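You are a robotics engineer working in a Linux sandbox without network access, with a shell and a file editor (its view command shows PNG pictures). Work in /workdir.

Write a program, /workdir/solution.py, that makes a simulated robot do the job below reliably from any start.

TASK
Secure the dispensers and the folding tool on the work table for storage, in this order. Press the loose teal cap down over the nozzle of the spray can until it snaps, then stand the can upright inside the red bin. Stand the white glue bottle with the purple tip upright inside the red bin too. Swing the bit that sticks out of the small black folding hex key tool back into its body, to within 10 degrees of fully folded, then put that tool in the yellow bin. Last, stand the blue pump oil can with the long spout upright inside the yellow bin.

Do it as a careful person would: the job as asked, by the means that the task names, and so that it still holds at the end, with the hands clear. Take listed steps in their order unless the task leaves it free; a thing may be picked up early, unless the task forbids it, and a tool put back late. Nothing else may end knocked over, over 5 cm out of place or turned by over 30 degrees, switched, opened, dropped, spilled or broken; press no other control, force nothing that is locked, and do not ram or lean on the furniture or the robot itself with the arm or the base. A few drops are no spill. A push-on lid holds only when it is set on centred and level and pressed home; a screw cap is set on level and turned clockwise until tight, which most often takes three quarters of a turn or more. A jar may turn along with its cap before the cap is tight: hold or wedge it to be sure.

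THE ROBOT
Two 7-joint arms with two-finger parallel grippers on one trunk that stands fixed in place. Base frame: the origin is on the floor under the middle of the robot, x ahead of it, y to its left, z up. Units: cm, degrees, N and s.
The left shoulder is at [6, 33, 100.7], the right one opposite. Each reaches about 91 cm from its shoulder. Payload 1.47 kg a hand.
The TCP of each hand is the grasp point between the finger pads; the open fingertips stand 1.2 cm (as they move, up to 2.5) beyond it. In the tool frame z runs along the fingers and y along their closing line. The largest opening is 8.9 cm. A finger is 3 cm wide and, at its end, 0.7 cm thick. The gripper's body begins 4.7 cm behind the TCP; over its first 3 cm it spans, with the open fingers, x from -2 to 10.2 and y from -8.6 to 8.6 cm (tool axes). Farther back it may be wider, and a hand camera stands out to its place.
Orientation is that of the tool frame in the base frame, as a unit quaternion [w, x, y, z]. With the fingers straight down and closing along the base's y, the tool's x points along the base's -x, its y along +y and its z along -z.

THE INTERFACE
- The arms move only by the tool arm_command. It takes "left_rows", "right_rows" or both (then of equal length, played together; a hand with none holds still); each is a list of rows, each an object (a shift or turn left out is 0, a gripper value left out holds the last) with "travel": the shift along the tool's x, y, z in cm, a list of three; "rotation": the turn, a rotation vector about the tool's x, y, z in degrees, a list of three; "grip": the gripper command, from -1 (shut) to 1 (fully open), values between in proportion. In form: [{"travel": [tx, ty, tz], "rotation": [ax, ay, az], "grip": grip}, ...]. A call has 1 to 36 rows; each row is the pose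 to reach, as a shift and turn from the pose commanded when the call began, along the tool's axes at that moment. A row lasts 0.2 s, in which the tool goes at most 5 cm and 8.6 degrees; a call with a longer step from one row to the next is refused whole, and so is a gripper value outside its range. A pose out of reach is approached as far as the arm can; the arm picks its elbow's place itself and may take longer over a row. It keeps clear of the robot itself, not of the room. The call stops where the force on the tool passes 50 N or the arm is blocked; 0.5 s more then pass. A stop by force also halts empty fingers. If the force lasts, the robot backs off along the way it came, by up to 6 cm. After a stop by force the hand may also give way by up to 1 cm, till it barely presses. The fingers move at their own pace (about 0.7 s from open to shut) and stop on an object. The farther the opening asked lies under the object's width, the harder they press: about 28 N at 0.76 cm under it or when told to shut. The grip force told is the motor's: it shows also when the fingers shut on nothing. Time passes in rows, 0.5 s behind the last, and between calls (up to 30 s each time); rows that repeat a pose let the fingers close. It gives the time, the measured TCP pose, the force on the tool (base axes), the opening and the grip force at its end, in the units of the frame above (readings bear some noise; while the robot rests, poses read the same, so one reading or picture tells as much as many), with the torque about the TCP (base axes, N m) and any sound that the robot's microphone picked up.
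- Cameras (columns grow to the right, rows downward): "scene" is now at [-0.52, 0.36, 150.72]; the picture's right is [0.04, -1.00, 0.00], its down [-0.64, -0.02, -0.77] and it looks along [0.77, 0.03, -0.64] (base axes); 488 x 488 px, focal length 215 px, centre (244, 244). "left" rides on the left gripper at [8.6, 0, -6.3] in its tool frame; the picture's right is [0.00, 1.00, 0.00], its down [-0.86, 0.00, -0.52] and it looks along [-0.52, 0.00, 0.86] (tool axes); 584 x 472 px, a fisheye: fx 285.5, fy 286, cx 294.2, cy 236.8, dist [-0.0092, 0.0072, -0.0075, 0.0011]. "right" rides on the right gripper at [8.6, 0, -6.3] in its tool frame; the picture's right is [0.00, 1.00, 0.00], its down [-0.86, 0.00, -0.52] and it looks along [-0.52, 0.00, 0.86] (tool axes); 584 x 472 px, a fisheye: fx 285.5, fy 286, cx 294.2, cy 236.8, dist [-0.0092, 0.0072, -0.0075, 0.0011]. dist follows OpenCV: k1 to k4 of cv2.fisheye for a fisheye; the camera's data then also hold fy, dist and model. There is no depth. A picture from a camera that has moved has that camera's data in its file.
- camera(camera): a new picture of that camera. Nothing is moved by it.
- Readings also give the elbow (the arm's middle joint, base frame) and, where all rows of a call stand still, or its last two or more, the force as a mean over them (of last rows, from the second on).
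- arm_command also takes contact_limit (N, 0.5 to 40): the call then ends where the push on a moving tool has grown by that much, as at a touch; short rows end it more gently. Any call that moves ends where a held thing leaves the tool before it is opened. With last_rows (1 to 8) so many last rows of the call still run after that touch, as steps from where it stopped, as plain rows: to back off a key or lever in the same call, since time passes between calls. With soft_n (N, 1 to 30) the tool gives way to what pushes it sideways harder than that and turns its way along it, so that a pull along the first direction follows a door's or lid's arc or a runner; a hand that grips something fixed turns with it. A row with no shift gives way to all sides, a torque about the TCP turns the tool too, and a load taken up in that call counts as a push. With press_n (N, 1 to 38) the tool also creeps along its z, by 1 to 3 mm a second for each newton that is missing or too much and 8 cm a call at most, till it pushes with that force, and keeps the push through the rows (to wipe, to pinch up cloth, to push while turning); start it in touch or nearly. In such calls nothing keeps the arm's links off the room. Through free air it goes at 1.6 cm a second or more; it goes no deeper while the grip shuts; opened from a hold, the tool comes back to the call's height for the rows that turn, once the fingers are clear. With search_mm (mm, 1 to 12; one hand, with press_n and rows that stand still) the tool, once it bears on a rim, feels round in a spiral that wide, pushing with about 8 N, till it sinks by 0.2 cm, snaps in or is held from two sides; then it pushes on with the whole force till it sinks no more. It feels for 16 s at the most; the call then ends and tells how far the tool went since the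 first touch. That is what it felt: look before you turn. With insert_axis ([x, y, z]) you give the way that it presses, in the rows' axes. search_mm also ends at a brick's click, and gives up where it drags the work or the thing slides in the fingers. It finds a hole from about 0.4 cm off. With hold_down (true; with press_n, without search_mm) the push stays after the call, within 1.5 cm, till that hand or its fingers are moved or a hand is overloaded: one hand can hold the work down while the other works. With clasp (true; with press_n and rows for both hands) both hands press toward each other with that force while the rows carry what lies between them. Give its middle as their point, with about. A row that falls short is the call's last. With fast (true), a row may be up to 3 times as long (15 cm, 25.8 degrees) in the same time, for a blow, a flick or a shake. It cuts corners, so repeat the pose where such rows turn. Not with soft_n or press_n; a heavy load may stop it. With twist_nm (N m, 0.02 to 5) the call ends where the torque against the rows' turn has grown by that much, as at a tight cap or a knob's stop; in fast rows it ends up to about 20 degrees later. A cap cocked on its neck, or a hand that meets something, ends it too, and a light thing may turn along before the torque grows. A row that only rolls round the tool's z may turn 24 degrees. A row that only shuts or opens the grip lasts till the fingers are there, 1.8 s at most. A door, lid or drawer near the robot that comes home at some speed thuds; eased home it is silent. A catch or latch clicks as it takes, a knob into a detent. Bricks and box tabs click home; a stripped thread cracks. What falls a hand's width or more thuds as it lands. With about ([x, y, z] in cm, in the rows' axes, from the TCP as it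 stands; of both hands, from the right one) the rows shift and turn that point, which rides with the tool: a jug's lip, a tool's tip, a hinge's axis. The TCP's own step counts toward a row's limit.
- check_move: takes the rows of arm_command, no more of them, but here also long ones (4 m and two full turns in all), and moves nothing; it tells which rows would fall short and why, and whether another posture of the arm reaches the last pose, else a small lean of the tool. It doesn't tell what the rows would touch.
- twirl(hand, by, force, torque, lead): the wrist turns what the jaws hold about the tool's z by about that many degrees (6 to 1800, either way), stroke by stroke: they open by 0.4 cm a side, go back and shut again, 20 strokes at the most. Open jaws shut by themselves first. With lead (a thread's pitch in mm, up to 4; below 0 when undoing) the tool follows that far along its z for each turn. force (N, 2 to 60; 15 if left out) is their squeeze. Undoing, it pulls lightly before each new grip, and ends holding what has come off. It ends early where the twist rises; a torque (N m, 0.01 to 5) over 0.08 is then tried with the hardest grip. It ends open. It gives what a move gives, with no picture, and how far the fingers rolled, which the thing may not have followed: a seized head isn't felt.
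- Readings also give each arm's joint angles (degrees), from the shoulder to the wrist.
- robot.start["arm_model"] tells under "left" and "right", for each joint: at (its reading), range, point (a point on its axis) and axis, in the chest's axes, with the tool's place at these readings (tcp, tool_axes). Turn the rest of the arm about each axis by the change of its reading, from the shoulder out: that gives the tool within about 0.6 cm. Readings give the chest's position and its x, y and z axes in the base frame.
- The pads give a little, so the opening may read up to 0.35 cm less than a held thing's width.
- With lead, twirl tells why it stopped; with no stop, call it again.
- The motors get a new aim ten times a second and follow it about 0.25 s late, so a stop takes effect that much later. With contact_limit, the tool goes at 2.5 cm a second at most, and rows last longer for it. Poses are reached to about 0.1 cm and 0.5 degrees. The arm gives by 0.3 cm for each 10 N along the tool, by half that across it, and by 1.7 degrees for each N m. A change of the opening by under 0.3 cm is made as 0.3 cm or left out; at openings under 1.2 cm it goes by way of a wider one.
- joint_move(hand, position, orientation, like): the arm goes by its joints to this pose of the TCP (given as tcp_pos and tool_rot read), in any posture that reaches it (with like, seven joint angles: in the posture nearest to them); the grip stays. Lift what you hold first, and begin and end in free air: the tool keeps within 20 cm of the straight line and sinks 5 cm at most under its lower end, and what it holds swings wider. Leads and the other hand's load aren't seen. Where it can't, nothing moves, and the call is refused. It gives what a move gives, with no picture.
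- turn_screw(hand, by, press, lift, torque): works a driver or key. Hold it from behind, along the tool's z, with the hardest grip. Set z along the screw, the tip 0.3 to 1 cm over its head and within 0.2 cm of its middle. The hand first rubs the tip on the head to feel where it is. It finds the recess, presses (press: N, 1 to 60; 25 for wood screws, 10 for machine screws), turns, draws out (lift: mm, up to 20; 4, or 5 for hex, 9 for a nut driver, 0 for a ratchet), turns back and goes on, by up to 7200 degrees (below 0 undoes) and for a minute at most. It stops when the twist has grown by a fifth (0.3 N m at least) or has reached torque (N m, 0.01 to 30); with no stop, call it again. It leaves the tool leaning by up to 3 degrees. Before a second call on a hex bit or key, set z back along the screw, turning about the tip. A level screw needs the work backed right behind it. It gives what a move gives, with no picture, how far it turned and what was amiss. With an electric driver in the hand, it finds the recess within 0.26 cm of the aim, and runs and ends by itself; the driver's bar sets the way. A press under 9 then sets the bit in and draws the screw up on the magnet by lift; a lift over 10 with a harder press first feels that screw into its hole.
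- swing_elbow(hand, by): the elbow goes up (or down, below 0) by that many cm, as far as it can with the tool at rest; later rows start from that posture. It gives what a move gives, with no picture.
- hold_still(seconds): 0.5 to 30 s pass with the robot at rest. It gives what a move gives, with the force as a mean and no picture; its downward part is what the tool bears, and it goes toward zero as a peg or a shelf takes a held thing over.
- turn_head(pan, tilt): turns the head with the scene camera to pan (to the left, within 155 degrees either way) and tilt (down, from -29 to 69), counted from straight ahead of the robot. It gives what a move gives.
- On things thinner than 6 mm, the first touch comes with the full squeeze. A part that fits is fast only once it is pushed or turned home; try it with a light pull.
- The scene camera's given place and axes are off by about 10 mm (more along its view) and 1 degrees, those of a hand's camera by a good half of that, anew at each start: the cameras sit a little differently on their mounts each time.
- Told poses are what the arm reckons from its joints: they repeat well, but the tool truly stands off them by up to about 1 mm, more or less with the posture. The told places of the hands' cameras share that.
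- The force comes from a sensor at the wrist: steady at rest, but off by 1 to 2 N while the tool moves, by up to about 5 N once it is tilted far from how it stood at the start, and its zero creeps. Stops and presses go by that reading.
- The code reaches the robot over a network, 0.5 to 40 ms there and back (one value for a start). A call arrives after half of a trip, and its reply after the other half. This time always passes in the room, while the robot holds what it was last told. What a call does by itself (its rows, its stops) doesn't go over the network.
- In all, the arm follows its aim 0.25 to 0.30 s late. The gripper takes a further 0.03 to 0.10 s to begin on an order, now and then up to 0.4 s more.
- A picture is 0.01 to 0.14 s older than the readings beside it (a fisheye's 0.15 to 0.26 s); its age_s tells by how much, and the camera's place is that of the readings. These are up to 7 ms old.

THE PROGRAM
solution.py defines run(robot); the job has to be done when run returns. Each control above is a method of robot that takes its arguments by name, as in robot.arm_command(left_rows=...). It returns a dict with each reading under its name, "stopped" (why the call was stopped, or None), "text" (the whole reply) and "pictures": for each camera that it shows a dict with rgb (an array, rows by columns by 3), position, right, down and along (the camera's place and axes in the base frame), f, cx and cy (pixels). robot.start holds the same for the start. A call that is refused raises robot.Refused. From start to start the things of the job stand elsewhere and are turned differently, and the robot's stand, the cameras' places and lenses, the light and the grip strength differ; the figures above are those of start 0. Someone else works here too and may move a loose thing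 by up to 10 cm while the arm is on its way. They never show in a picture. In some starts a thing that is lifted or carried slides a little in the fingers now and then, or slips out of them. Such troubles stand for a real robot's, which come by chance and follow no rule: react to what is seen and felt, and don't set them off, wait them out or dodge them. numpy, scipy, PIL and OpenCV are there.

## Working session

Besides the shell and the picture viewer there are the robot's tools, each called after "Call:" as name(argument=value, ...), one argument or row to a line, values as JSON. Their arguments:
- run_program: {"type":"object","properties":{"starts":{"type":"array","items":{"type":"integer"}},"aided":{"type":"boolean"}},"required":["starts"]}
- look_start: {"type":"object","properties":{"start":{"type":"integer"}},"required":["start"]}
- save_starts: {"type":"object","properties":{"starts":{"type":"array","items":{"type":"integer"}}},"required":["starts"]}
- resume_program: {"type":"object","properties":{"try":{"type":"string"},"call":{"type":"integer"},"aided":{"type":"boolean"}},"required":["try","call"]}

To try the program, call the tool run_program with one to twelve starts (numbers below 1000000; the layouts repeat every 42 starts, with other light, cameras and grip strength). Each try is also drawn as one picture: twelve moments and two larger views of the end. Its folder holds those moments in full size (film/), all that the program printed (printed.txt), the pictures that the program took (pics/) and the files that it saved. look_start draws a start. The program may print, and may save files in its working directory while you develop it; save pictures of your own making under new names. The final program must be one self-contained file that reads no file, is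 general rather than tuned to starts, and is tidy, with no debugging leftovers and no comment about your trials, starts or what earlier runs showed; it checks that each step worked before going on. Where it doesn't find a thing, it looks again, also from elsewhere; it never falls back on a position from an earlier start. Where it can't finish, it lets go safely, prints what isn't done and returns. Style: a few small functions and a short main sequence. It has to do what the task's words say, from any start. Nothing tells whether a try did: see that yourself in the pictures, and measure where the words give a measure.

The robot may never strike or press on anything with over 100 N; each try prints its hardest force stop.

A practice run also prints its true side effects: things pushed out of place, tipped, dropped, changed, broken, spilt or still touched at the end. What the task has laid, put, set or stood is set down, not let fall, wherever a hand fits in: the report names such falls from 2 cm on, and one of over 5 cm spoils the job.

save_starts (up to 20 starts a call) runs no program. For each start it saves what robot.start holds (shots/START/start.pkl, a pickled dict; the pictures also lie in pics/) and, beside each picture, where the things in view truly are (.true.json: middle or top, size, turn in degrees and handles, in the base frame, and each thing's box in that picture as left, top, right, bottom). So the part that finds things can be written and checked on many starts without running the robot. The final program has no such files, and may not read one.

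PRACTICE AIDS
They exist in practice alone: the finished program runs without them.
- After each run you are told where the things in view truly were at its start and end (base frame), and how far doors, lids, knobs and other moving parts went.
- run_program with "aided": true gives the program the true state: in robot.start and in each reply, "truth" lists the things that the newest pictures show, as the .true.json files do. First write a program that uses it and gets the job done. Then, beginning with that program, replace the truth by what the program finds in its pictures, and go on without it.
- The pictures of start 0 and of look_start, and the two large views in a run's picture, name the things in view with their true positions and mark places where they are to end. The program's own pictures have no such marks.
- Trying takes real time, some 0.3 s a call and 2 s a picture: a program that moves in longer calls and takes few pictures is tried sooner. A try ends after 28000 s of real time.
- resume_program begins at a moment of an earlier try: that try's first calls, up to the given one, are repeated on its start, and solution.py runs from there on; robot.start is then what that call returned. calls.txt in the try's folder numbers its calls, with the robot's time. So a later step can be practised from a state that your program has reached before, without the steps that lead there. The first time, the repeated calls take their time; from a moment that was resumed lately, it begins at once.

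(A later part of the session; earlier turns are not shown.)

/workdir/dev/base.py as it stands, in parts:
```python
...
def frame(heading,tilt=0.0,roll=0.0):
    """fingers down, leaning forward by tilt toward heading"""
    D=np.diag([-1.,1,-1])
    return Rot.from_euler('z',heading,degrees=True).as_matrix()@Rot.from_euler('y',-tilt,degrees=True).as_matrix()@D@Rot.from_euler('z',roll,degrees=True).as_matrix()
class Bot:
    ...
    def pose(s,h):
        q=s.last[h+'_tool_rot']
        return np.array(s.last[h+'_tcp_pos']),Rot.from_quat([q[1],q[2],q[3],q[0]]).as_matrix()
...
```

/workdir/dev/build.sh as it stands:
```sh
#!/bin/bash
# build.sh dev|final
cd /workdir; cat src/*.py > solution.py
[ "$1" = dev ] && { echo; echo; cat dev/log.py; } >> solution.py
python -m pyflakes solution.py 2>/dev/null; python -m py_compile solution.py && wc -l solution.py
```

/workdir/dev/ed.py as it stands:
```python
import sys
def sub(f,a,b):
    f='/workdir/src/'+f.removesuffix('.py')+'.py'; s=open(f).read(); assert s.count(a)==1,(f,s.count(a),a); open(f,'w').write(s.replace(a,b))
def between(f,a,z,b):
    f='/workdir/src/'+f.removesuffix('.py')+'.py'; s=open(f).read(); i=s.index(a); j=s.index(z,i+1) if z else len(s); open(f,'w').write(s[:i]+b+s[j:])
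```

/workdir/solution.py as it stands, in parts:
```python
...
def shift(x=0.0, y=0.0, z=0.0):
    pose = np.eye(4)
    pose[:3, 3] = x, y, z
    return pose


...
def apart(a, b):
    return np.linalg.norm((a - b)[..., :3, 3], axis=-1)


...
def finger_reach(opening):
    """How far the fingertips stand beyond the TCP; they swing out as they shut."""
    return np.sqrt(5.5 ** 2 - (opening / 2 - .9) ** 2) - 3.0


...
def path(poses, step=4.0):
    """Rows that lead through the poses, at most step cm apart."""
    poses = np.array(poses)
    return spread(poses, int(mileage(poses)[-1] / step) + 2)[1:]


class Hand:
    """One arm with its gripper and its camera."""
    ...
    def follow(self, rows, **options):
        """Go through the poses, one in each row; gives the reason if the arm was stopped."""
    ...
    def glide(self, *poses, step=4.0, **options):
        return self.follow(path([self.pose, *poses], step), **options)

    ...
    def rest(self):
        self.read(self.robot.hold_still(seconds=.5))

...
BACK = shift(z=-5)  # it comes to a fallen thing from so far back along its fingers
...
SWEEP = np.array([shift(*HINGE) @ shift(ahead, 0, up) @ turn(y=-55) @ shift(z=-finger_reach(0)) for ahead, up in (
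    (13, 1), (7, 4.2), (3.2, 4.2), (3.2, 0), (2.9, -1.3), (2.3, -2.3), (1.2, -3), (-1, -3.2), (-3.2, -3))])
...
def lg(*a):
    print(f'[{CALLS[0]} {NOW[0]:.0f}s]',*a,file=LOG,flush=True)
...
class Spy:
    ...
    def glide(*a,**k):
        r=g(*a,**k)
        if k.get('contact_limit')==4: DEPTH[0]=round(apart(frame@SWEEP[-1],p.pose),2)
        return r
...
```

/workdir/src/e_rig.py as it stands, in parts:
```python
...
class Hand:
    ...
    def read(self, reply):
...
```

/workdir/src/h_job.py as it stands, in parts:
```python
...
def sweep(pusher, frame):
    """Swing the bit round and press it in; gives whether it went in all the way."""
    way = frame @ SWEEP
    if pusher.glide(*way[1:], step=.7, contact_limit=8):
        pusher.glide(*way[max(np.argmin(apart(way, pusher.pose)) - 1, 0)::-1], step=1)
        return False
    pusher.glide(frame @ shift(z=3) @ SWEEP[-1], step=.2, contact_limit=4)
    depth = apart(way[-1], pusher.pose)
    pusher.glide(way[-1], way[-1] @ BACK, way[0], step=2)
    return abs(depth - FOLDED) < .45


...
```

```bash
cd /workdir; sed -n '228,240p' runs/043_start95/calls.txt | cut -c1-250; cat dev/withstate.sh; cat dev/res_glue.py | head -30; cat dev/mkstate.py
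```

```text
228 330.9 s arm_command
229 331.6 s arm_command
230 335.1 s arm_command
231 338.0 s joint_move
232 345.4 s arm_command
233 354.8 s arm_command
234 355.7 s arm_command
235 358.6 s arm_command
236 361.4 s arm_command
237 362.7 s arm_command
238 364.8 s joint_move
239 368.6 s arm_command
240 371.6 s arm_command
#!/bin/bash
cd /workdir; dev/build.sh dev; python -c "print('\nSTATE=',repr(open('/workdir/dev/state.pkl','rb').read()))" >> solution.py; cat dev/$1 >> solution.py

def _run(robot):
    b=Bench(robot); S,M=pickle.loads(STATE); vars(b).update(S); T=b.things
    for h,m in zip(b.hands,M): h.mount=m
    del T['cap'],T['can']
    try: stow_glue(b)
    except Trouble as e: print('trouble',e)
    clear_hands(b)
# mkstate.py RUN : pickle the bench after the survey of a run, with the mounts
exec(open('/workdir/dev/load.py').read())
import sys
class R: start=pickle.load(open('/workdir/shots/1/start.pkl','rb'))
run=sys.argv[1]; b=Bench(R); REC,views=rec(run); r=REC[0]; b.height=H=r['height']; b.area=r['area']; b.wall=b.area[2]-7; b.things={r['name']:r['pose'] for r in REC[:7]}
V=views(r); x,y=GRID.transpose(2,0,1); b.clutter,b.free=b.measure_clutter(V),b.free_spots(share(V,'wood',np.dstack([x,y,0*x+H]))>.35)
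VW=pickle.load(open(f'/workdir/runs/{run}/rec.pkl','rb'))[1]; upto=int(sys.argv[2])
for r in REC[7:]:
    if max(r['calls'])<=upto and 'pose' in r and r['q']>.5: b.things[r['name']]=r['pose']
pickle.dump(({k:v for k,v in vars(b).items() if k!='hands'},[VW[REC[0]['calls'][k]][1] for k in (0,-1)]),open('/workdir/dev/state.pkl','wb')); print({k:v[:3,3].round(1) for k,v in b.things.items()})
```

```bash
cd /workdir; dev/build.sh dev; cat >> solution.py <<'EOF'

def _run(robot):
    p=Hand(robot,'right'); start=p.pose.copy(); frame=start@np.linalg.inv(SWEEP[-1])
    for k in range(3):
        r=p.glide(frame@shift(z=2)@SWEEP[-1],step=.2,contact_limit=5); p.rest()
        for c in ('left','right'): robot.camera(camera=c)
        lg(r,apart(start,p.pose),p.force,TRUTH.get('bit',{}).get('now'),KEYS)
EOF
```

```text
1795 solution.py
```

Call:
resume_program(
  try="043_start95",
  call=235,
  aided=true,
)

```text
start 95: the program ran to its end; ended at 367 s after 12 calls; force stops 0; side effects: multitool is still touched; tool cross is still touched; toolmm is still touched; picture: runs/044_start95/film.png
truly, at the start (base frame, cm): contact cleaner can middle [53.2, 5.8, 79.6], turned 14.0 degrees; parts bin top [62.3, -10.6, 71.9], turned 101.0 degrees; glue bottle middle [54.2, -33.3, 80.2], turned -119.0 degrees; folding hex key tool middle [69.1, 5.5, 72.6], turned -135.0 degrees; parts bin middle [63.5, 39.4, 77.7], turned -33.0 degrees; oil can middle [56.4, -61.1, 80.8], turned -66.0 degrees; parts bin top [63.5, 39.4, 71.9], turned -33.0 degrees
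truly, at the end (base frame, cm): glue bottle middle [59.6, -9.2, 80.6], turned -110.0 degrees; fold-out cross-head bit middle [67.5, 16.8, 88.0], turned to -0.0 degrees (shut 0.0, open 180.0); folding hex key tool middle [67.8, 17.2, 86.7], turned 166.0 degrees; parts bin middle [63.5, 39.4, 77.7], turned -33.0 degrees; oil can middle [56.4, -61.1, 80.8], turned -66.0 degrees; parts bin top [63.5, 39.4, 71.9], turned -33.0 degrees; five millimetre hex key middle [68.3, 18.0, 84.8], turned to 2.6 degrees (shut 0.0, open 180.0); six millimetre hex key middle [67.4, 18.2, 84.8], turned to 2.7 degrees (shut 0.0, open 180.0); four millimetre hex key middle [68.9, 17.8, 84.8], turned to 2.8 degrees (shut 0.0, open 180.0); three millimetre hex key middle [66.7, 16.6, 88.6], turned to 5.6 degrees (shut 0.0, open 180.0); two millimetre hex key middle [68.5, 16.2, 88.6], turned to 4.9 degrees (shut 0.0, open 180.0); black hand vacuum plug middle [84.5, 10.0, 73.4], turned -25.0 degrees; parts bin middle [62.3, -10.6, 77.7], turned 101.0 degrees; grit crumb middle [92.6, 21.1, 71.8], turned -130.0 degrees; grit crumb middle [92.8, 18.4, 71.8], turned 107.0 degrees; grit crumb middle [95.4, 20.6, 71.8], turned -119.0 degrees
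truly, parts that move: fan rotor turns from 0 (shut) to 360 (open) degrees: -0 at the start, -0 to -0 on the way, -0 at the end; fold-out cross-head bit turns from 0 (shut) to 180 (open) degrees: -0 at the start, -0 to -0 on the way, -0 at the end; five millimetre hex key turns from 0 (shut) to 180 (open) degrees: 2.6 at the start, 2.6 to 2.6 on the way, 2.6 at the end; six millimetre hex key turns from 0 (shut) to 180 (open) degrees: 2.7 at the start, 2.7 to 2.7 on the way, 2.7 at the end; four millimetre hex key turns from 0 (shut) to 180 (open) degrees: 2.8 at the start, 2.8 to 2.8 on the way, 2.8 at the end; three millimetre hex key turns from 0 (shut) to 180 (open) degrees: 5.5 at the start, 5.5 to 5.6 on the way, 5.6 at the end; two millimetre hex key turns from 0 (shut) to 180 (open) degrees: 4.9 at the start, 4.9 to 4.9 on the way, 4.9 at the end
```

```bash
cd /workdir; cat runs/044_start95/log.txt | cut -c1-260; dev/build.sh dev; cat >> solution.py <<'EOF'

def _run(robot):
    p=Hand(robot,'right'); start=p.pose.copy(); frame=start@np.linalg.inv(SWEEP[-1])@shift(z=-1.73); way=frame@SWEEP
    def tell(t):
        for c in ('left','right'): robot.camera(camera=c)
        lg(t,(np.linalg.inv(frame)@p.pose@shift(z=finger_reach(0)))[:3,3],p.force,TRUTH.get('bit',{}).get('now'),KEYS)
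    tell('start')
    rows=path([p.pose,way[-1], way[-1] @ BACK, way[0]],2)
    for r in rows:
        p.follow(r[None]); tell('row')
EOF
```

```text
[4 362s] stopped in row 7 (right hand): the force on the tool changed by as much as was asked; the commanded pose now lies on the row's line, as far along as the tool got 0.4811444689487764 [-1.8 -2.8 -1. ] -0.0 {'five millimetre hex key': 2.6, 'six millimetre
[8 364s] stopped in row 6 (right hand): the force on the tool changed by as much as was asked; the commanded pose now lies on the row's line, as far along as the tool got 0.9014432871789574 [-1.1 -2.1 -2. ] -0.0 {'five millimetre hex key': 2.6, 'six millimetre
[12 367s] stopped in row 6 (right hand): the force on the tool changed by as much as was asked; the commanded pose now lies on the row's line, as far along as the tool got 1.2759310326189273 [-1.2 -1.8 -1.8] -0.0 {'five millimetre hex key': 2.6, 'six millimetr
[12 367s] real 25
1795 solution.py
```

Call:
resume_program(
  try="043_start95",
  call=235,
  aided=true,
)

```text
start 95: the program ran to its end; ended at 370 s after 35 calls; force stops 0; side effects: multitool is still touched; picture: runs/045_start95/film.png
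truly, at the start (base frame, cm): contact cleaner can middle [53.2, 5.8, 79.6], turned 14.0 degrees; parts bin top [62.3, -10.6, 71.9], turned 101.0 degrees; glue bottle middle [54.2, -33.3, 80.2], turned -119.0 degrees; folding hex key tool middle [69.1, 5.5, 72.6], turned -135.0 degrees; parts bin middle [63.5, 39.4, 77.7], turned -33.0 degrees; oil can middle [56.4, -61.1, 80.8], turned -66.0 degrees; parts bin top [63.5, 39.4, 71.9], turned -33.0 degrees
truly, at the end (base frame, cm): contact cleaner can middle [68.5, -9.6, 80.0], turned 14.0 degrees; glue bottle middle [59.6, -9.2, 80.6], turned -110.0 degrees; fold-out cross-head bit middle [66.9, 15.5, 87.6], turned to 5.6 degrees (shut 0.0, open 180.0); folding hex key tool middle [67.3, 16.0, 86.4], turned 165.0 degrees; parts bin middle [63.5, 39.4, 77.7], turned -33.0 degrees; oil can middle [56.4, -61.1, 80.8], turned -66.0 degrees; parts bin top [63.5, 39.4, 71.9], turned -33.0 degrees; five millimetre hex key middle [67.8, 16.8, 84.5], turned to 2.6 degrees (shut 0.0, open 180.0); six millimetre hex key middle [66.9, 17.0, 84.5], turned to 2.7 degrees (shut 0.0, open 180.0); four millimetre hex key middle [68.4, 16.6, 84.5], turned to 2.8 degrees (shut 0.0, open 180.0); three millimetre hex key middle [66.1, 15.4, 88.3], turned to 5.5 degrees (shut 0.0, open 180.0); two millimetre hex key middle [67.9, 14.9, 88.3], turned to 6.8 degrees (shut 0.0, open 180.0); black hand vacuum plug middle [84.5, 10.0, 73.4], turned -25.0 degrees; lid middle [68.5, -9.6, 87.2], turned 93.0 degrees; parts bin middle [62.3, -10.6, 77.7], turned 101.0 degrees; steel parts dish middle [95.0, 37.5, 72.3], turned 94.0 degrees
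truly, parts that move: fold-out cross-head bit turns from 0 (shut) to 180 (open) degrees: -0 at the start, -0 to 5.6 on the way, 5.6 at the end; five millimetre hex key turns from 0 (shut) to 180 (open) degrees: 2.6 at the start, 2.6 to 2.6 on the way, 2.6 at the end; six millimetre hex key turns from 0 (shut) to 180 (open) degrees: 2.6 at the start, 2.6 to 2.7 on the way, 2.7 at the end; four millimetre hex key turns from 0 (shut) to 180 (open) degrees: 2.8 at the start, 2.8 to 2.8 on the way, 2.8 at the end; two millimetre hex key turns from 0 (shut) to 180 (open) degrees: 4.8 at the start, 4.8 to 6.8 on the way, 6.8 at the end; three millimetre hex key turns from 0 (shut) to 180 (open) degrees: 5.5 at the start, 5.5 to 5.5 on the way, 5.5 at the end; dust cup release button slides from 0 (shut) to 3 (open) mm: -0 at the start, -0 to -0 on the way, -0 at the end
```

```bash
cd /workdir; cat runs/045_start95/log.txt | sed 's/ millimetre hex key//g' | cut -c1-200
```

```text
[2 359s] start [ 0.15 -0.   -0.17] [ 1.1 -1.9 -1.1] -0.0 {'five': 2.6, 'six': 2.6, 'four': 2.8, 'two': 4.8, 'three': 5.5}
[5 360s] row [ 0.3  -0.07 -1.99] [-1.1 -0.9 -0.8] 5.6 {'five': 2.6, 'six': 2.7, 'four': 2.8, 'two': 6.8, 'three': 5.5}
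[8 362s] row [ 1.77 -0.02 -3.01] [-0.9 -1.2 -1.2] 5.6 {'five': 2.6, 'six': 2.7, 'four': 2.8, 'two': 6.8, 'three': 5.5}
[11 363s] row [ 3.38  0.02 -4.16] [-0.6 -1.1 -1.3] 5.6 {'five': 2.6, 'six': 2.7, 'four': 2.8, 'two': 6.8, 'three': 5.5}
[14 364s] row [ 4.84 -0.07 -4.4 ] [-0.9 -1.2 -1.4] 5.6 {'five': 2.6, 'six': 2.7, 'four': 2.8, 'two': 6.8, 'three': 5.5}
[17 364s] row [ 6.62  0.03 -3.51] [-0.6 -1.3 -1.5] 5.6 {'five': 2.6, 'six': 2.7, 'four': 2.8, 'two': 6.8, 'three': 5.5}
[20 365s] row [ 8.13 -0.04 -2.47] [-0.8 -1.2 -1.1] 5.6 {'five': 2.6, 'six': 2.7, 'four': 2.8, 'two': 6.8, 'three': 5.5}
[23 367s] row [ 9.91  0.06 -1.62] [-0.8 -1.2 -1.3] 5.6 {'five': 2.6, 'six': 2.7, 'four': 2.8, 'two': 6.8, 'three': 5.5}
[26 368s] row [11.42  0.05 -0.77] [-1.  -1.3 -1.4] 5.6 {'five': 2.6, 'six': 2.7, 'four': 2.8, 'two': 6.8, 'three': 5.5}
[29 369s] row [13.04 -0.    0.25] [-0.7 -1.1 -1. ] 5.6 {'five': 2.6, 'six': 2.7, 'four': 2.8, 'two': 6.8, 'three': 5.5}
[32 369s] row [14.72 -0.06  1.11] [-0.8 -1.1 -1.1] 5.6 {'five': 2.6, 'six': 2.7, 'four': 2.8, 'two': 6.8, 'three': 5.5}
[35 370s] row [16.41 -0.02  2.17] [-0.8 -1.3 -1.2] 5.6 {'five': 2.6, 'six': 2.7, 'four': 2.8, 'two': 6.8, 'three': 5.5}
[35 370s] real 51
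```

```bash
cd /workdir; dev/build.sh dev; cat >> solution.py <<'EOF'

def _run(robot):
    p=Hand(robot,'right'); h=Hand(robot,'left'); start=p.pose.copy(); frame=start@np.linalg.inv(SWEEP[-1])@shift(z=-1.73); way=frame@SWEEP
    def tell(t):
        for c in ('left','right'): robot.camera(camera=c)
        lg(t,(np.linalg.inv(frame)@p.pose@shift(z=finger_reach(0)))[:3,3],p.force,p.opening,TRUTH.get('bit',{}).get('now'),KEYS)
    tell('start')
    rows=path([p.pose,way[-1]],.25)
    for r in rows:
        p.follow(r[None]); tell('row')
EOF
```

```text
1795 solution.py
```

Call:
resume_program(
  try="043_start95",
  call=235,
  aided=true,
)

```text
start 95: the program ran to its end; ended at 366 s after 23 calls; force stops 0; side effects: multitool is still touched; picture: runs/046_start95/film.png
truly, at the start (base frame, cm): contact cleaner can middle [53.2, 5.8, 79.6], turned 14.0 degrees; parts bin top [62.3, -10.6, 71.9], turned 101.0 degrees; glue bottle middle [54.2, -33.3, 80.2], turned -119.0 degrees; folding hex key tool middle [69.1, 5.5, 72.6], turned -135.0 degrees; parts bin middle [63.5, 39.4, 77.7], turned -33.0 degrees; oil can middle [56.4, -61.1, 80.8], turned -66.0 degrees; parts bin top [63.5, 39.4, 71.9], turned -33.0 degrees
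truly, at the end (base frame, cm): glue bottle middle [59.6, -9.2, 80.6], turned -110.0 degrees; fold-out cross-head bit middle [67.0, 15.6, 87.7], turned to 0.1 degrees (shut 0.0, open 180.0); folding hex key tool middle [67.3, 16.0, 86.4], turned 165.0 degrees; parts bin middle [63.5, 39.4, 77.7], turned -33.0 degrees; parts bin top [63.5, 39.4, 71.9], turned -33.0 degrees; five millimetre hex key middle [67.8, 16.8, 84.5], turned to 2.6 degrees (shut 0.0, open 180.0); six millimetre hex key middle [66.9, 17.0, 84.5], turned to 2.7 degrees (shut 0.0, open 180.0); four millimetre hex key middle [68.4, 16.6, 84.5], turned to 2.8 degrees (shut 0.0, open 180.0); two millimetre hex key middle [67.9, 14.9, 88.3], turned to 4.9 degrees (shut 0.0, open 180.0); three millimetre hex key middle [66.1, 15.4, 88.3], turned to 5.5 degrees (shut 0.0, open 180.0); black hand vacuum plug middle [84.5, 10.0, 73.4], turned -25.0 degrees; parts bin middle [62.3, -10.6, 77.7], turned 101.0 degrees; grit crumb middle [92.6, 21.1, 71.8], turned -130.0 degrees; grit crumb middle [92.8, 18.4, 71.8], turned 107.0 degrees; grit crumb middle [92.7, 22.5, 71.8], turned 71.0 degrees; grit crumb middle [95.4, 20.6, 71.8], turned -119.0 degrees
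truly, parts that move: fold-out cross-head bit turns from 0 (shut) to 180 (open) degrees: -0 at the start, -0 to 0.1 on the way, 0.1 at the end; five millimetre hex key turns from 0 (shut) to 180 (open) degrees: 2.6 at the start, 2.6 to 2.6 on the way, 2.6 at the end; six millimetre hex key turns from 0 (shut) to 180 (open) degrees: 2.6 at the start, 2.6 to 2.7 on the way, 2.7 at the end; four millimetre hex key turns from 0 (shut) to 180 (open) degrees: 2.8 at the start, 2.8 to 2.8 on the way, 2.8 at the end; two millimetre hex key turns from 0 (shut) to 180 (open) degrees: 4.8 at the start, 4.8 to 4.9 on the way, 4.9 at the end; three millimetre hex key turns from 0 (shut) to 180 (open) degrees: 5.5 at the start, 5.5 to 5.5 on the way, 5.5 at the end
```

```bash
cd /workdir; cat runs/046_start95/log.txt | sed 's/ millimetre hex key//g' | cut -c1-200; ls runs/046_start95/pics | head -8
```

```text
[2 359s] start [ 0.15 -0.   -0.17] [ 1.1 -1.9 -1.1] 0.0 -0.0 {'five': 2.6, 'six': 2.6, 'four': 2.8, 'two': 4.8, 'three': 5.5}
[5 360s] row [ 0.2   0.   -0.54] [-0.8 -1.2 -1.2] 0.0 0.1 {'five': 2.6, 'six': 2.7, 'four': 2.8, 'two': 4.9, 'three': 5.5}
[8 362s] row [ 0.14 -0.1  -0.53] [-0.5 -0.9 -0.4] 0.0 0.1 {'five': 2.6, 'six': 2.7, 'four': 2.8, 'two': 4.9, 'three': 5.5}
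[11 363s] row [ 0.16 -0.02 -0.95] [-1.1 -1.1 -1.1] 0.0 0.1 {'five': 2.6, 'six': 2.7, 'four': 2.8, 'two': 4.9, 'three': 5.5}
[14 363s] row [ 0.13 -0.03 -1.15] [-0.6 -1.1 -1. ] 0.0 0.1 {'five': 2.6, 'six': 2.7, 'four': 2.8, 'two': 4.9, 'three': 5.5}
[17 364s] row [ 0.13  0.08 -1.42] [-0.9 -1.1 -0.9] 0.0 0.1 {'five': 2.6, 'six': 2.7, 'four': 2.8, 'two': 4.9, 'three': 5.5}
[20 365s] row [ 0.18 -0.09 -1.65] [-1.2 -1.3 -1.2] 0.0 0.1 {'five': 2.6, 'six': 2.7, 'four': 2.8, 'two': 4.9, 'three': 5.5}
[23 366s] row [ 0.19  0.06 -1.84] [-1.  -1.1 -1.1] 0.0 0.1 {'five': 2.6, 'six': 2.7, 'four': 2.8, 'two': 4.9, 'three': 5.5}
[23 366s] real 31
273_left.json
273_left.png
274_right.json
274_right.png
276_left.json
276_left.png
277_right.json
277_right.png
```

```bash
cd /workdir; cat > /tmp/e1.py <<'EOF'
exec(open('/workdir/dev/ed.py').read())
sub('h_job.py',"""    pusher.glide(way[-1], way[-1] @ BACK, way[0], step=2)
""","""    pusher.glide(way[-1], step=.25)     # a sudden release could jolt the bit out again
    pusher.glide(way[-1] @ BACK, way[0], step=2)
""")
EOF
python /tmp/e1.py; dev/build.sh dev; sed -n '/^\[25[0-9]/,/^\[27/p' runs/043_start98/log.txt | cut -c1-170 | head -14
```

```text
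1796 solution.py
[252 379s]   see oil can n1 q 0.66 [ 80.   -55.1   71.45] face 0.06/0.10 yaw 79 tilt 1 moved 0.1 err [ 0.22 -0.05] 13.1 ttilt 0
[259 386s]   see oil can n2 q 0.72 [ 79.82 -55.08  71.45] face 0.86/0.03 yaw 65 tilt 1 moved 0.1 err [ 0.04 -0.03] -0.9 ttilt 0
[259 386s]   see fallen oil can n2 q 0.76 lean 3 ttilt 0 err [ 0.02 -0.15 -0.26]
[264 400s] grab raised Lost('something is in the way to the oil can')
[264 400s] pick raised Lost('something is in the way to the oil can')
[271 409s]   see yellow bin n2 q 0.89 [65.82 43.95 71.45] face 0.69/0.00 yaw -74 tilt 0 moved 0.0 err [-0.08  0.05] -0.3 ttilt 0
```

Call:
run_program(
  starts=[103,104,105,106,107,108,109,110,111,112,113],
  aided=true,
)

```text
start 103: the program ran to its end; ended at 457 s after 304 calls; force stops 0; side effects: none; picture: runs/047_start103/film.png
truly, at the start (base frame, cm): contact cleaner can middle [47.8, 18.7, 79.6], turned 33.0 degrees; parts bin top [53.0, 0.0, 71.9], turned 180.0 degrees; glue bottle middle [52.0, -18.1, 80.2], turned 98.0 degrees; fold-out cross-head bit middle [64.7, 26.6, 72.5], turned to 178.0 degrees (shut 0.0, open 180.0); folding hex key tool middle [59.9, 24.3, 72.6], turned -62.0 degrees; parts bin middle [48.4, 51.1, 77.7], turned 0.0 degrees; oil can middle [68.2, -44.8, 80.8], turned 1.0 degrees; parts bin top [48.4, 51.1, 71.9], turned 0.0 degrees; lid middle [47.0, 33.0, 73.8], turned 90.0 degrees; parts bin middle [53.0, 0.0, 77.7], turned 180.0 degrees; spare nozzle wheel middle [51.0, -8.2, 72.4], turned 180.0 degrees; spare nozzle wheel middle [56.5, -7.5, 72.4], turned 180.0 degrees; five millimetre hex key middle [57.9, 23.6, 72.7], turned to 0.0 degrees (shut 0.0, open 180.0); six millimetre hex key middle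 [58.3, 22.8, 72.7], turned to 0.0 degrees (shut 0.0, open 180.0)
truly, at the end (base frame, cm): contact cleaner can middle [52.7, 6.1, 80.0], turned 36.0 degrees; glue bottle middle [53.0, -1.7, 80.6], turned 92.0 degrees; fold-out cross-head bit middle [50.5, 44.4, 73.1], turned to 0.1 degrees (shut 0.0, open 180.0); folding hex key tool middle [49.7, 45.4, 73.0], turned -134.0 degrees; parts bin middle [48.4, 51.1, 77.7], turned 0.0 degrees; oil can middle [48.4, 52.2, 81.2], turned 54.0 degrees; grey fan plug middle [45.0, -62.5, 93.0], turned 180.0 degrees; six millimetre hex key middle [47.7, 46.5, 73.0], turned to 0.1 degrees (shut 0.0, open 180.0); five millimetre hex key middle [48.4, 47.1, 73.0], turned to 0.1 degrees (shut 0.0, open 180.0); four millimetre hex key middle [48.8, 47.6, 73.0], turned to 0.1 degrees (shut 0.0, open 180.0)
truly, parts that move: fold-out cross-head bit turns from 0 (shut) to 180 (open) degrees: 178 at the start, -0 to 178 on the way, 0.1 at the end; five millimetre hex key turns from 0 (shut) to 180 (open) degrees: 0 at the start, 0 to 0.1 on the way, 0.1 at the end; six millimetre hex key turns from 0 (shut) to 180 (open) degrees: 0 at the start, 0 to 0.1 on the way, 0.1 at the end; fan rotor turns from 0 (shut) to 360 (open) degrees: -0 at the start, -0 to -0 on the way, -0 at the end; four millimetre hex key turns from 0 (shut) to 180 (open) degrees: 0 at the start, 0 to 0.1 on the way, 0.1 at the end; two millimetre hex key turns from 0 (shut) to 180 (open) degrees: 0 at the start, 0 to 0.1 on the way, 0.1 at the end; three millimetre hex key turns from 0 (shut) to 180 (open) degrees: 0 at the start, 0 to 0.1 on the way, 0.1 at the end; hand vacuum switch turns from -11 (shut) to 11 (open) degrees: -11 at the start, -11 to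 -11 on the way, -11 at the end

start 104: the program ran to its end; ended at 467 s after 303 calls; force stops 0; side effects: none; picture: runs/047_start104/film.png
truly, at the start (base frame, cm): contact cleaner can middle [67.6, 25.0, 79.6], turned -8.0 degrees; parts bin top [55.6, -4.8, 71.9], turned 30.0 degrees; glue bottle middle [47.4, -26.0, 80.2], turned -115.0 degrees; fold-out cross-head bit middle [60.7, 15.2, 72.5], turned to 178.0 degrees (shut 0.0, open 180.0); folding hex key tool middle [66.0, 15.0, 72.6], turned 90.0 degrees; parts bin middle [61.2, 46.4, 77.7], turned 85.0 degrees; oil can middle [51.0, -47.1, 80.8], turned -78.0 degrees; parts bin top [61.2, 46.4, 71.9], turned 85.0 degrees; parts bin middle [55.6, -4.8, 77.7], turned 30.0 degrees; spare nozzle wheel middle [48.8, 0.0, 72.4], turned 30.0 degrees; spare nozzle wheel middle [53.3, 3.3, 72.4], turned 30.0 degrees
truly, at the end (base frame, cm): contact cleaner can middle [59.0, -10.0, 80.0], turned -8.0 degrees; glue bottle middle [53.0, -4.4, 80.6], turned -104.0 degrees; fold-out cross-head bit middle [65.6, 46.3, 73.1], turned to 0.1 degrees (shut 0.0, open 180.0); folding hex key tool middle [66.0, 47.6, 73.0], turned 175.0 degrees; parts bin middle [61.2, 46.4, 77.7], turned 85.0 degrees; oil can middle [56.2, 49.0, 81.2], turned -53.0 degrees; parts bin top [61.2, 46.4, 71.9], turned 85.0 degrees; grey fan plug middle [50.0, -67.5, 93.0], turned 180.0 degrees
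truly, parts that move: fold-out cross-head bit turns from 0 (shut) to 180 (open) degrees: 178 at the start, -0 to 178 on the way, 0.1 at the end; five millimetre hex key turns from 0 (shut) to 180 (open) degrees: 0 at the start, 0 to 0.1 on the way, 0.1 at the end; six millimetre hex key turns from 0 (shut) to 180 (open) degrees: 0 at the start, 0 to 0.1 on the way, 0.1 at the end; fan rotor turns from 0 (shut) to 360 (open) degrees: -0 at the start, -0 to -0 on the way, -0 at the end; two millimetre hex key turns from 0 (shut) to 180 (open) degrees: 0 at the start, 0 to 0.1 on the way, 0.1 at the end; four millimetre hex key turns from 0 (shut) to 180 (open) degrees: 0 at the start, 0 to 0.1 on the way, 0.1 at the end; three millimetre hex key turns from 0 (shut) to 180 (open) degrees: 0 at the start, 0 to 0.1 on the way, 0.1 at the end; hand vacuum switch turns from -11 (shut) to 11 (open) degrees: -11 at the start, -11 to -11 on the way, -11 at the end

start 105: the program ran to its end; ended at 479 s after 314 calls; force stops 0; side effects: none; picture: runs/047_start105/film.png
truly, at the start (base frame, cm): contact cleaner can middle [73.2, 19.0, 79.6], turned -3.0 degrees; glue bottle middle [72.4, -32.3, 80.2], turned 163.0 degrees; fold-out cross-head bit middle [67.7, 14.4, 72.5], turned to 178.0 degrees (shut 0.0, open 180.0); folding hex key tool middle [69.2, 9.3, 72.6], turned 19.0 degrees; parts bin middle [67.7, 46.4, 77.7], turned -178.0 degrees; oil can middle [75.3, -51.0, 80.8], turned 74.0 degrees
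truly, at the end (base frame, cm): contact cleaner can middle [66.4, -20.7, 80.0], turned 6.0 degrees; glue bottle middle [68.8, -13.1, 80.6], turned 148.0 degrees; fold-out cross-head bit middle [67.0, 50.9, 73.1], turned to 0.4 degrees (shut 0.0, open 180.0); folding hex key tool middle [68.0, 51.7, 73.0], turned 137.0 degrees; parts bin middle [67.7, 46.4, 77.7], turned -178.0 degrees; oil can middle [65.6, 39.9, 81.2], turned 44.0 degrees; grey fan plug middle [60.0, -72.5, 93.0], turned -180.0 degrees; lid middle [66.4, -20.7, 87.2], turned 99.0 degrees
truly, parts that move: fold-out cross-head bit turns from 0 (shut) to 180 (open) degrees: 178 at the start, -0 to 178 on the way, 0.4 at the end; four millimetre hex key turns from 0 (shut) to 180 (open) degrees: 0 at the start, 0 to 0.1 on the way, 0.1 at the end; five millimetre hex key turns from 0 (shut) to 180 (open) degrees: 0 at the start, 0 to 0.1 on the way, 0.1 at the end; six millimetre hex key turns from 0 (shut) to 180 (open) degrees: 0 at the start, 0 to 0.1 on the way, 0.1 at the end; three millimetre hex key turns from 0 (shut) to 180 (open) degrees: 0 at the start, 0 to 0.1 on the way, 0.1 at the end; two millimetre hex key turns from 0 (shut) to 180 (open) degrees: 0 at the start, 0 to 0.1 on the way, 0.1 at the end; hand vacuum switch turns from -11 (shut) to 11 (open) degrees: -11 at the start, -11 to -11 on the way, -11 at the end; fan rotor turns from 0 (shut) to 360 (open) degrees: -0 at the start, -0 to -0 on the way, -0 at the end

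start 106: the program ran to its end; ended at 462 s after 298 calls; force stops 0; side effects: none; picture: runs/047_start106/film.png
truly, at the start (base frame, cm): contact cleaner can middle [60.3, 5.7, 79.6], turned -74.0 degrees; parts bin top [61.9, -9.4, 71.9], turned -90.0 degrees; glue bottle middle [72.3, -32.3, 80.2], turned 11.0 degrees; folding hex key tool middle [70.3, 28.1, 72.6], turned -83.0 degrees; parts bin middle [62.5, 46.5, 77.7], turned 68.0 degrees; oil can middle [61.6, -48.0, 80.8], turned 8.0 degrees; parts bin middle [61.9, -9.4, 77.7], turned -90.0 degrees; lid middle [57.0, 23.0, 73.8], turned 90.0 degrees
truly, at the end (base frame, cm): contact cleaner can middle [55.5, -9.4, 80.0], turned -75.0 degrees; glue bottle middle [63.4, -9.4, 80.6], turned 15.0 degrees; fold-out cross-head bit middle [66.5, 45.2, 73.1], turned to 0.1 degrees (shut 0.0, open 180.0); folding hex key tool middle [67.2, 46.4, 73.0], turned 156.0 degrees; parts bin middle [62.5, 46.5, 77.7], turned 68.0 degrees; oil can middle [55.9, 46.9, 81.2], turned 26.0 degrees; parts bin top [62.5, 46.5, 71.9], turned 68.0 degrees; grey fan plug middle [55.0, -72.5, 93.0], turned 180.0 degrees
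truly, parts that move: fold-out cross-head bit turns from 0 (shut) to 180 (open) degrees: 180 at the start, -0 to 180 on the way, 0.1 at the end; six millimetre hex key turns from 0 (shut) to 180 (open) degrees: 0 at the start, 0 to 0.1 on the way, 0.1 at the end; five millimetre hex key turns from 0 (shut) to 180 (open) degrees: 0 at the start, 0 to 0.1 on the way, 0.1 at the end; fan rotor turns from 0 (shut) to 360 (open) degrees: -0 at the start, -0 to -0 on the way, -0 at the end; hand vacuum switch turns from -11 (shut) to 11 (open) degrees: -11 at the start, -11 to -11 on the way, -11 at the end; four millimetre hex key turns from 0 (shut) to 180 (open) degrees: 0 at the start, 0 to 0.1 on the way, 0.1 at the end; two millimetre hex key turns from 0 (shut) to 180 (open) degrees: 0 at the start, 0 to 0.1 on the way, 0.1 at the end; three millimetre hex key turns from 0 (shut) to 180 (open) degrees: 0 at the start, 0 to 0.1 on the way, 0.1 at the end

start 107: the program ran to its end; ended at 508 s after 339 calls; force stops 0; side effects: none; picture: runs/047_start107/film.png
truly, at the start (base frame, cm): contact cleaner can middle [58.4, 10.5, 79.6], turned -67.0 degrees; glue bottle middle [53.7, -32.2, 80.2], turned 112.0 degrees; folding hex key tool middle [68.9, 13.1, 72.6], turned 41.0 degrees; parts bin middle [58.8, 42.0, 77.7], turned 91.0 degrees; oil can middle [79.2, -42.0, 80.8], turned 9.0 degrees; parts bin top [58.8, 42.0, 71.9], turned 91.0 degrees; lid middle [57.0, 23.0, 73.8], turned 90.0 degrees; parts bin middle [67.1, -11.5, 77.7], turned 174.0 degrees
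truly, at the end (base frame, cm): contact cleaner can middle [67.8, -5.0, 80.0], turned -62.0 degrees; parts bin top [67.1, -11.5, 71.9], turned 174.0 degrees; glue bottle middle [67.0, -13.0, 80.6], turned 85.0 degrees; fold-out cross-head bit middle [63.4, 38.7, 73.1], turned to 0.1 degrees (shut 0.0, open 180.0); folding hex key tool middle [63.5, 40.1, 73.0], turned -178.0 degrees; parts bin middle [58.8, 42.0, 77.7], turned 91.0 degrees; oil can middle [53.5, 39.8, 81.2], turned 49.0 degrees; parts bin top [58.8, 42.0, 71.9], turned 91.0 degrees; grey fan plug middle [55.0, -72.5, 93.0], turned -180.0 degrees
truly, parts that move: fold-out cross-head bit turns from 0 (shut) to 180 (open) degrees: 178 at the start, -0 to 178 on the way, 0.1 at the end; four millimetre hex key turns from 0 (shut) to 180 (open) degrees: 0 at the start, 0 to 1.9 on the way, 1.9 at the end; five millimetre hex key turns from 0 (shut) to 180 (open) degrees: 0 at the start, 0 to 2.1 on the way, 2.1 at the end; six millimetre hex key turns from 0 (shut) to 180 (open) degrees: 0 at the start, 0 to 2.3 on the way, 2.3 at the end; three millimetre hex key turns from 0 (shut) to 180 (open) degrees: 0 at the start, 0 to 2.9 on the way, 2.9 at the end; hand vacuum switch turns from -11 (shut) to 11 (open) degrees: -11 at the start, -11 to -11 on the way, -11 at the end; fan rotor turns from 0 (shut) to 360 (open) degrees: -0 at the start, -0 to -0 on the way, -0 at the end; two millimetre hex key turns from 0 (shut) to 180 (open) degrees: 0 at the start, 0 to 2.8 on the way, 2.8 at the end

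start 108: the program ran to its end; ended at 468 s after 304 calls; force stops 0; side effects: none; picture: runs/047_start108/film.png
truly, at the start (base frame, cm): contact cleaner can middle [54.6, 1.8, 79.6], turned 89.0 degrees; glue bottle middle [66.2, -35.0, 80.2], turned -174.0 degrees; folding hex key tool middle [70.9, 12.5, 72.6], turned -30.0 degrees; parts bin middle [63.1, 36.5, 77.7], turned 100.0 degrees; oil can middle [54.2, -42.8, 80.8], turned 101.0 degrees; parts bin top [63.1, 36.5, 71.9], turned 100.0 degrees; lid middle [57.0, 18.0, 73.8], turned 90.0 degrees
truly, at the end (base frame, cm): contact cleaner can middle [63.6, -11.9, 80.0], turned 89.0 degrees; parts bin top [64.4, -18.0, 71.9], turned -170.0 degrees; glue bottle middle [65.1, -20.4, 80.6], turned -169.0 degrees; fold-out cross-head bit middle [68.0, 34.1, 73.1], turned to 0.1 degrees (shut 0.0, open 180.0); folding hex key tool middle [67.9, 35.4, 73.0], turned -169.0 degrees; parts bin middle [63.1, 36.5, 77.7], turned 100.0 degrees; oil can middle [58.1, 33.2, 81.2], turned 58.0 degrees; parts bin top [63.1, 36.5, 71.9], turned 100.0 degrees; grey fan plug middle [55.0, -77.5, 93.0], turned -180.0 degrees
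truly, parts that move: fold-out cross-head bit turns from 0 (shut) to 180 (open) degrees: 178 at the start, -0 to 178 on the way, 0.1 at the end; six millimetre hex key turns from 0 (shut) to 180 (open) degrees: 0 at the start, 0 to 0.1 on the way, 0.1 at the end; four millimetre hex key turns from 0 (shut) to 180 (open) degrees: 0 at the start, 0 to 0.1 on the way, 0.1 at the end; five millimetre hex key turns from 0 (shut) to 180 (open) degrees: 0 at the start, 0 to 0.1 on the way, 0.1 at the end; hand vacuum switch turns from -11 (shut) to 11 (open) degrees: -11 at the start, -11 to -11 on the way, -11 at the end; fan rotor turns from 0 (shut) to 360 (open) degrees: -0 at the start, -0 to -0 on the way, -0 at the end; three millimetre hex key turns from 0 (shut) to 180 (open) degrees: 0 at the start, 0 to 0.1 on the way, 0.1 at the end; two millimetre hex key turns from 0 (shut) to 180 (open) degrees: 0 at the start, 0 to 0.1 on the way, 0.1 at the end

start 109: the program ran to its end; ended at 456 s after 297 calls; force stops 0; side effects: none; picture: runs/047_start109/film.png
truly, at the start (base frame, cm): contact cleaner can middle [55.4, 3.1, 79.6], turned -104.0 degrees; glue bottle middle [67.7, -33.5, 80.2], turned 131.0 degrees; folding hex key tool middle [68.1, 7.4, 72.6], turned -107.0 degrees; parts bin middle [59.6, 36.5, 77.7], turned -15.0 degrees; oil can middle [72.3, -52.1, 80.8], turned -34.0 degrees; parts bin top [59.6, 36.5, 71.9], turned -15.0 degrees; lid middle [57.0, 18.0, 73.8], turned 90.0 degrees
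truly, at the end (base frame, cm): contact cleaner can middle [65.8, -8.7, 80.0], turned -108.0 degrees; parts bin top [67.9, -14.7, 71.9], turned -178.0 degrees; glue bottle middle [67.9, -16.3, 80.6], turned 122.0 degrees; fold-out cross-head bit middle [59.5, 29.4, 73.1], turned to 0.1 degrees (shut 0.0, open 180.0); folding hex key tool middle [59.0, 30.7, 73.0], turned -150.0 degrees; parts bin middle [59.6, 36.5, 77.7], turned -15.0 degrees; oil can middle [59.8, 37.7, 81.2], turned 39.0 degrees; parts bin top [59.6, 36.5, 71.9], turned -15.0 degrees; grey fan plug middle [55.0, -77.5, 93.0], turned -180.0 degrees
truly, parts that move: fold-out cross-head bit turns from 0 (shut) to 180 (open) degrees: 178 at the start, -0 to 178 on the way, 0.1 at the end; five millimetre hex key turns from 0 (shut) to 180 (open) degrees: 0 at the start, 0 to 0.1 on the way, 0.1 at the end; six millimetre hex key turns from 0 (shut) to 180 (open) degrees: 0 at the start, 0 to 0.1 on the way, 0.1 at the end; four millimetre hex key turns from 0 (shut) to 180 (open) degrees: 0 at the start, 0 to 0.1 on the way, 0.1 at the end; two millimetre hex key turns from 0 (shut) to 180 (open) degrees: 0 at the start, 0 to 0.1 on the way, 0.1 at the end; hand vacuum switch turns from -11 (shut) to 11 (open) degrees: -11 at the start, -11 to -11 on the way, -11 at the end; fan rotor turns from 0 (shut) to 360 (open) degrees: -0 at the start, -0 to -0 on the way, -0 at the end; three millimetre hex key turns from 0 (shut) to 180 (open) degrees: 0 at the start, 0 to 0.1 on the way, 0.1 at the end

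start 110: the program ran to its end; ended at 1173 s after 739 calls; force stops 0; side effects: none; picture: runs/047_start110/film.png
truly, at the start (base frame, cm): contact cleaner can middle [58.1, 6.9, 79.6], turned -97.0 degrees; glue bottle middle [57.9, -21.0, 80.2], turned 86.0 degrees; folding hex key tool middle [77.2, 19.0, 72.6], turned -3.0 degrees; parts bin middle [67.6, 45.0, 77.7], turned 96.0 degrees; oil can middle [85.7, -44.3, 80.8], turned 142.0 degrees; parts bin top [67.6, 45.0, 71.9], turned 96.0 degrees
truly, at the end (base frame, cm): contact cleaner can middle [71.6, -9.8, 80.0], turned -96.0 degrees; parts bin top [72.1, -3.5, 71.9], turned -4.0 degrees; glue bottle middle [72.2, -1.1, 80.6], turned -18.0 degrees; fold-out cross-head bit middle [72.0, 45.3, 73.1], turned to 0.1 degrees (shut 0.0, open 180.0); folding hex key tool middle [73.0, 46.2, 73.0], turned 141.0 degrees; parts bin middle [67.6, 45.0, 77.7], turned 96.0 degrees; oil can middle [76.2, 16.9, 80.8], turned -150.0 degrees; parts bin top [67.6, 45.0, 71.9], turned 96.0 degrees; grey fan plug middle [60.0, -67.5, 93.0], turned 180.0 degrees
truly, parts that move: fold-out cross-head bit turns from 0 (shut) to 180 (open) degrees: 178 at the start, -0 to 178 on the way, 0.1 at the end; five millimetre hex key turns from 0 (shut) to 180 (open) degrees: 0 at the start, 0 to 0.2 on the way, 0.2 at the end; six millimetre hex key turns from 0 (shut) to 180 (open) degrees: 0 at the start, 0 to 0.2 on the way, 0.2 at the end; four millimetre hex key turns from 0 (shut) to 180 (open) degrees: 0 at the start, 0 to 0.2 on the way, 0.2 at the end; three millimetre hex key turns from 0 (shut) to 180 (open) degrees: 0 at the start, 0 to 0.2 on the way, 0.2 at the end; two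 millimetre hex key turns from 0 (shut) to 180 (open) degrees: 0 at the start, 0 to 0.2 on the way, 0.2 at the end; hand vacuum switch turns from -11 (shut) to 11 (open) degrees: -11 at the start, -11 to -11 on the way, -11 at the end; dust cup release button slides from 0 (shut) to 3 (open) mm: -0 at the start, -0 to -0 on the way, -0 at the end
Stopped: the oil can could not be put in the yellow bin. Not done: standing the oil can in the yellow bin

start 111: the program ran to its end; ended at 551 s after 361 calls; force stops 0; side effects: none; picture: runs/047_start111/film.png
truly, at the start (base frame, cm): contact cleaner can middle [32.1, 14.0, 79.6], turned 50.0 degrees; parts bin top [35.2, -5.7, 71.9], turned -68.0 degrees; glue bottle middle [47.6, -23.0, 80.2], turned -1.0 degrees; fold-out cross-head bit middle [37.4, 23.2, 72.5], turned to 178.0 degrees (shut 0.0, open 180.0); folding hex key tool middle [42.6, 22.3, 72.6], turned 83.0 degrees; parts bin middle [36.7, 46.6, 77.7], turned -17.0 degrees; oil can middle [38.5, -51.8, 80.8], turned -17.0 degrees; parts bin top [36.7, 46.6, 71.9], turned -17.0 degrees; parts bin middle [35.2, -5.7, 77.7], turned -68.0 degrees; spare nozzle wheel middle [43.6, -4.5, 72.4], turned -68.0 degrees; spare nozzle wheel middle [40.9, 0.3, 72.4], turned -68.0 degrees; hand vacuum cord middle [57.6, -7.5, 72.1]; silver hand vacuum middle [68.4, -9.3, 79.7], turned 85.0 degrees; lid middle [32.0, 28.0, 73.8], turned 90.0 degrees; three millimetre hex key middle [40.6, 23.5, 72.6], turned to 0.0 degrees (shut 0.0, open 180.0); six millimetre hex key middle [44.7, 22.6, 72.7], turned to 0.0 degrees (shut 0.0, open 180.0)
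truly, at the end (base frame, cm): contact cleaner can middle [29.2, -8.3, 80.0], turned 35.0 degrees; parts bin top [35.2, -5.7, 71.9], turned -68.0 degrees; glue bottle middle [36.6, -5.2, 80.6], turned 7.0 degrees; fold-out cross-head bit middle [35.3, 42.2, 73.1], turned to 0.1 degrees (shut 0.0, open 180.0); folding hex key tool middle [35.8, 40.9, 73.0], turned 28.0 degrees; parts bin middle [36.7, 46.6, 77.7], turned -17.0 degrees; oil can middle [36.7, 53.1, 81.2], turned -59.0 degrees; parts bin top [36.7, 46.6, 71.9], turned -17.0 degrees; grey fan plug middle [30.0, -67.5, 93.0], turned 180.0 degrees; three millimetre hex key middle [35.6, 43.2, 73.1], turned to 1.5 degrees (shut 0.0, open 180.0); five millimetre hex key middle [36.5, 38.9, 73.0], turned to 0.1 degrees (shut 0.0, open 180.0); six millimetre hex key middle [37.3, 39.3, 73.0], turned to 1.3 degrees (shut 0.0, open 180.0); four millimetre hex key middle [35.9, 38.6, 73.0], turned to 0.1 degrees (shut 0.0, open 180.0); fan cord middle [50.8, -54.3, 74.9]; lid middle [29.2, -8.3, 87.2], turned 49.0 degrees
truly, parts that move: fold-out cross-head bit turns from 0 (shut) to 180 (open) degrees: 178 at the start, -0 to 178 on the way, 0.1 at the end; three millimetre hex key turns from 0 (shut) to 180 (open) degrees: 0 at the start, 0 to 1.5 on the way, 1.5 at the end; six millimetre hex key turns from 0 (shut) to 180 (open) degrees: 0 at the start, 0 to 1.3 on the way, 1.3 at the end; five millimetre hex key turns from 0 (shut) to 180 (open) degrees: 0 at the start, 0 to 0.1 on the way, 0.1 at the end; hand vacuum switch turns from -11 (shut) to 11 (open) degrees: -11 at the start, -11 to -11 on the way, -11 at the end; fan rotor turns from 0 (shut) to 360 (open) degrees: -0 at the start, -0 to -0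 on the way, -0 at the end; two millimetre hex key turns from 0 (shut) to 180 (open) degrees: 0 at the start, 0 to 1 on the way, 1 at the end; four millimetre hex key turns from 0 (shut) to 180 (open) degrees: 0 at the start, 0 to 0.1 on the way, 0.1 at the end

start 112: the program ran to its end; ended at 493 s after 328 calls; force stops 0; side effects: none; picture: runs/047_start112/film.png
truly, at the start (base frame, cm): contact cleaner can middle [50.3, 19.5, 79.6], turned -9.0 degrees; parts bin top [55.8, 0.3, 71.9], turned 124.0 degrees; glue bottle middle [63.3, -23.6, 80.2], turned -89.0 degrees; folding hex key tool middle [61.9, 22.3, 72.6], turned 13.0 degrees; parts bin middle [54.1, 49.1, 77.7], turned 3.0 degrees; oil can middle [56.0, -35.8, 80.8], turned -13.0 degrees; parts bin top [54.1, 49.1, 71.9], turned 3.0 degrees; parts bin middle [55.8, 0.3, 77.7], turned 124.0 degrees; lid middle [52.0, 28.0, 73.8], turned 90.0 degrees
truly, at the end (base frame, cm): contact cleaner can middle [60.9, 3.9, 80.0], turned -17.0 degrees; glue bottle middle [52.8, 0.8, 80.6], turned -57.0 degrees; fold-out cross-head bit middle [54.7, 44.9, 73.1], turned to 0.1 degrees (shut 0.0, open 180.0); folding hex key tool middle [56.1, 44.8, 73.0], turned 93.0 degrees; parts bin middle [54.1, 49.1, 77.7], turned 3.0 degrees; oil can middle [51.9, 50.5, 81.2], turned 45.0 degrees; grey fan plug middle [50.0, -67.5, 93.0], turned -180.0 degrees; four millimetre hex key middle [58.2, 43.9, 73.0], turned to 0.2 degrees (shut 0.0, open 180.0)
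truly, parts that move: fold-out cross-head bit turns from 0 (shut) to 180 (open) degrees: 178 at the start, -0 to 178 on the way, 0.1 at the end; five millimetre hex key turns from 0 (shut) to 180 (open) degrees: 0 at the start, 0 to 0.2 on the way, 0.2 at the end; six millimetre hex key turns from 0 (shut) to 180 (open) degrees: 0 at the start, 0 to 0.2 on the way, 0.2 at the end; hand vacuum switch turns from -11 (shut) to 11 (open) degrees: -11 at the start, -11 to -11 on the way, -11 at the end; fan rotor turns from 0 (shut) to 360 (open) degrees: -0 at the start, -0 to -0 on the way, -0 at the end; four millimetre hex key turns from 0 (shut) to 180 (open) degrees: 0 at the start, 0 to 0.2 on the way, 0.2 at the end; three millimetre hex key turns from 0 (shut) to 180 (open) degrees: 0 at the start, 0 to 0.1 on the way, 0.1 at the end; two millimetre hex key turns from 0 (shut) to 180 (open) degrees: 0 at the start, 0 to 0.1 on the way, 0.1 at the end

start 113: the program ran to its end; ended at 455 s after 303 calls; force stops 0; side effects: none; picture: runs/047_start113/film.png
truly, at the start (base frame, cm): contact cleaner can middle [51.4, 6.9, 79.6], turned 174.0 degrees; parts bin top [55.9, -11.3, 71.9], turned -108.0 degrees; glue bottle middle [68.0, -29.3, 80.2], turned -89.0 degrees; folding hex key tool middle [65.6, 19.3, 72.6], turned 146.0 degrees; parts bin middle [52.3, 45.6, 77.7], turned -12.0 degrees; oil can middle [53.3, -37.6, 80.8], turned 114.0 degrees; parts bin top [52.3, 45.6, 71.9], turned -12.0 degrees; parts bin middle [55.9, -11.3, 77.7], turned -108.0 degrees; lid middle [52.0, 23.0, 73.8], turned 90.0 degrees
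truly, at the end (base frame, cm): contact cleaner can middle [50.1, -9.5, 80.0], turned 176.0 degrees; glue bottle middle [58.1, -12.2, 80.6], turned -93.0 degrees; fold-out cross-head bit middle [51.3, 39.8, 73.1], turned to 0.1 degrees (shut 0.0, open 180.0); folding hex key tool middle [50.7, 41.0, 73.0], turned -147.0 degrees; parts bin middle [52.3, 45.6, 77.7], turned -12.0 degrees; oil can middle [55.7, 46.2, 81.2], turned 114.0 degrees; parts bin top [52.3, 45.6, 71.9], turned -12.0 degrees; grey fan plug middle [50.0, -72.5, 93.0], turned 180.0 degrees; five millimetre hex key middle [49.8, 43.0, 73.0], turned to 0.1 degrees (shut 0.0, open 180.0); three millimetre hex key middle [51.1, 38.8, 73.1], turned to 0.1 degrees (shut 0.0, open 180.0); lid middle [50.1, -9.5, 87.2], turned 92.0 degrees
truly, parts that move: fold-out cross-head bit turns from 0 (shut) to 180 (open) degrees: 178 at the start, -0 to 178 on the way, 0.1 at the end; six millimetre hex key turns from 0 (shut) to 180 (open) degrees: 0 at the start, 0 to 0.1 on the way, 0.1 at the end; five millimetre hex key turns from 0 (shut) to 180 (open) degrees: 0 at the start, 0 to 0.1 on the way, 0.1 at the end; fan rotor turns from 0 (shut) to 360 (open) degrees: -0 at the start, -0 to -0 on the way, -0 at the end; hand vacuum switch turns from -11 (shut) to 11 (open) degrees: -11 at the start, -11 to -11 on the way, -11 at the end; three millimetre hex key turns from 0 (shut) to 180 (open) degrees: 0 at the start, 0 to 0.1 on the way, 0.1 at the end; four millimetre hex key turns from 0 (shut) to 180 (open) degrees: 0 at the start, 0 to 0.1 on the way, 0.1 at the end; two millimetre hex key turns from 0 (shut) to 180 (open) degrees: 0 at the start, 0 to 0.1 on the way, 0.1 at the end
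```

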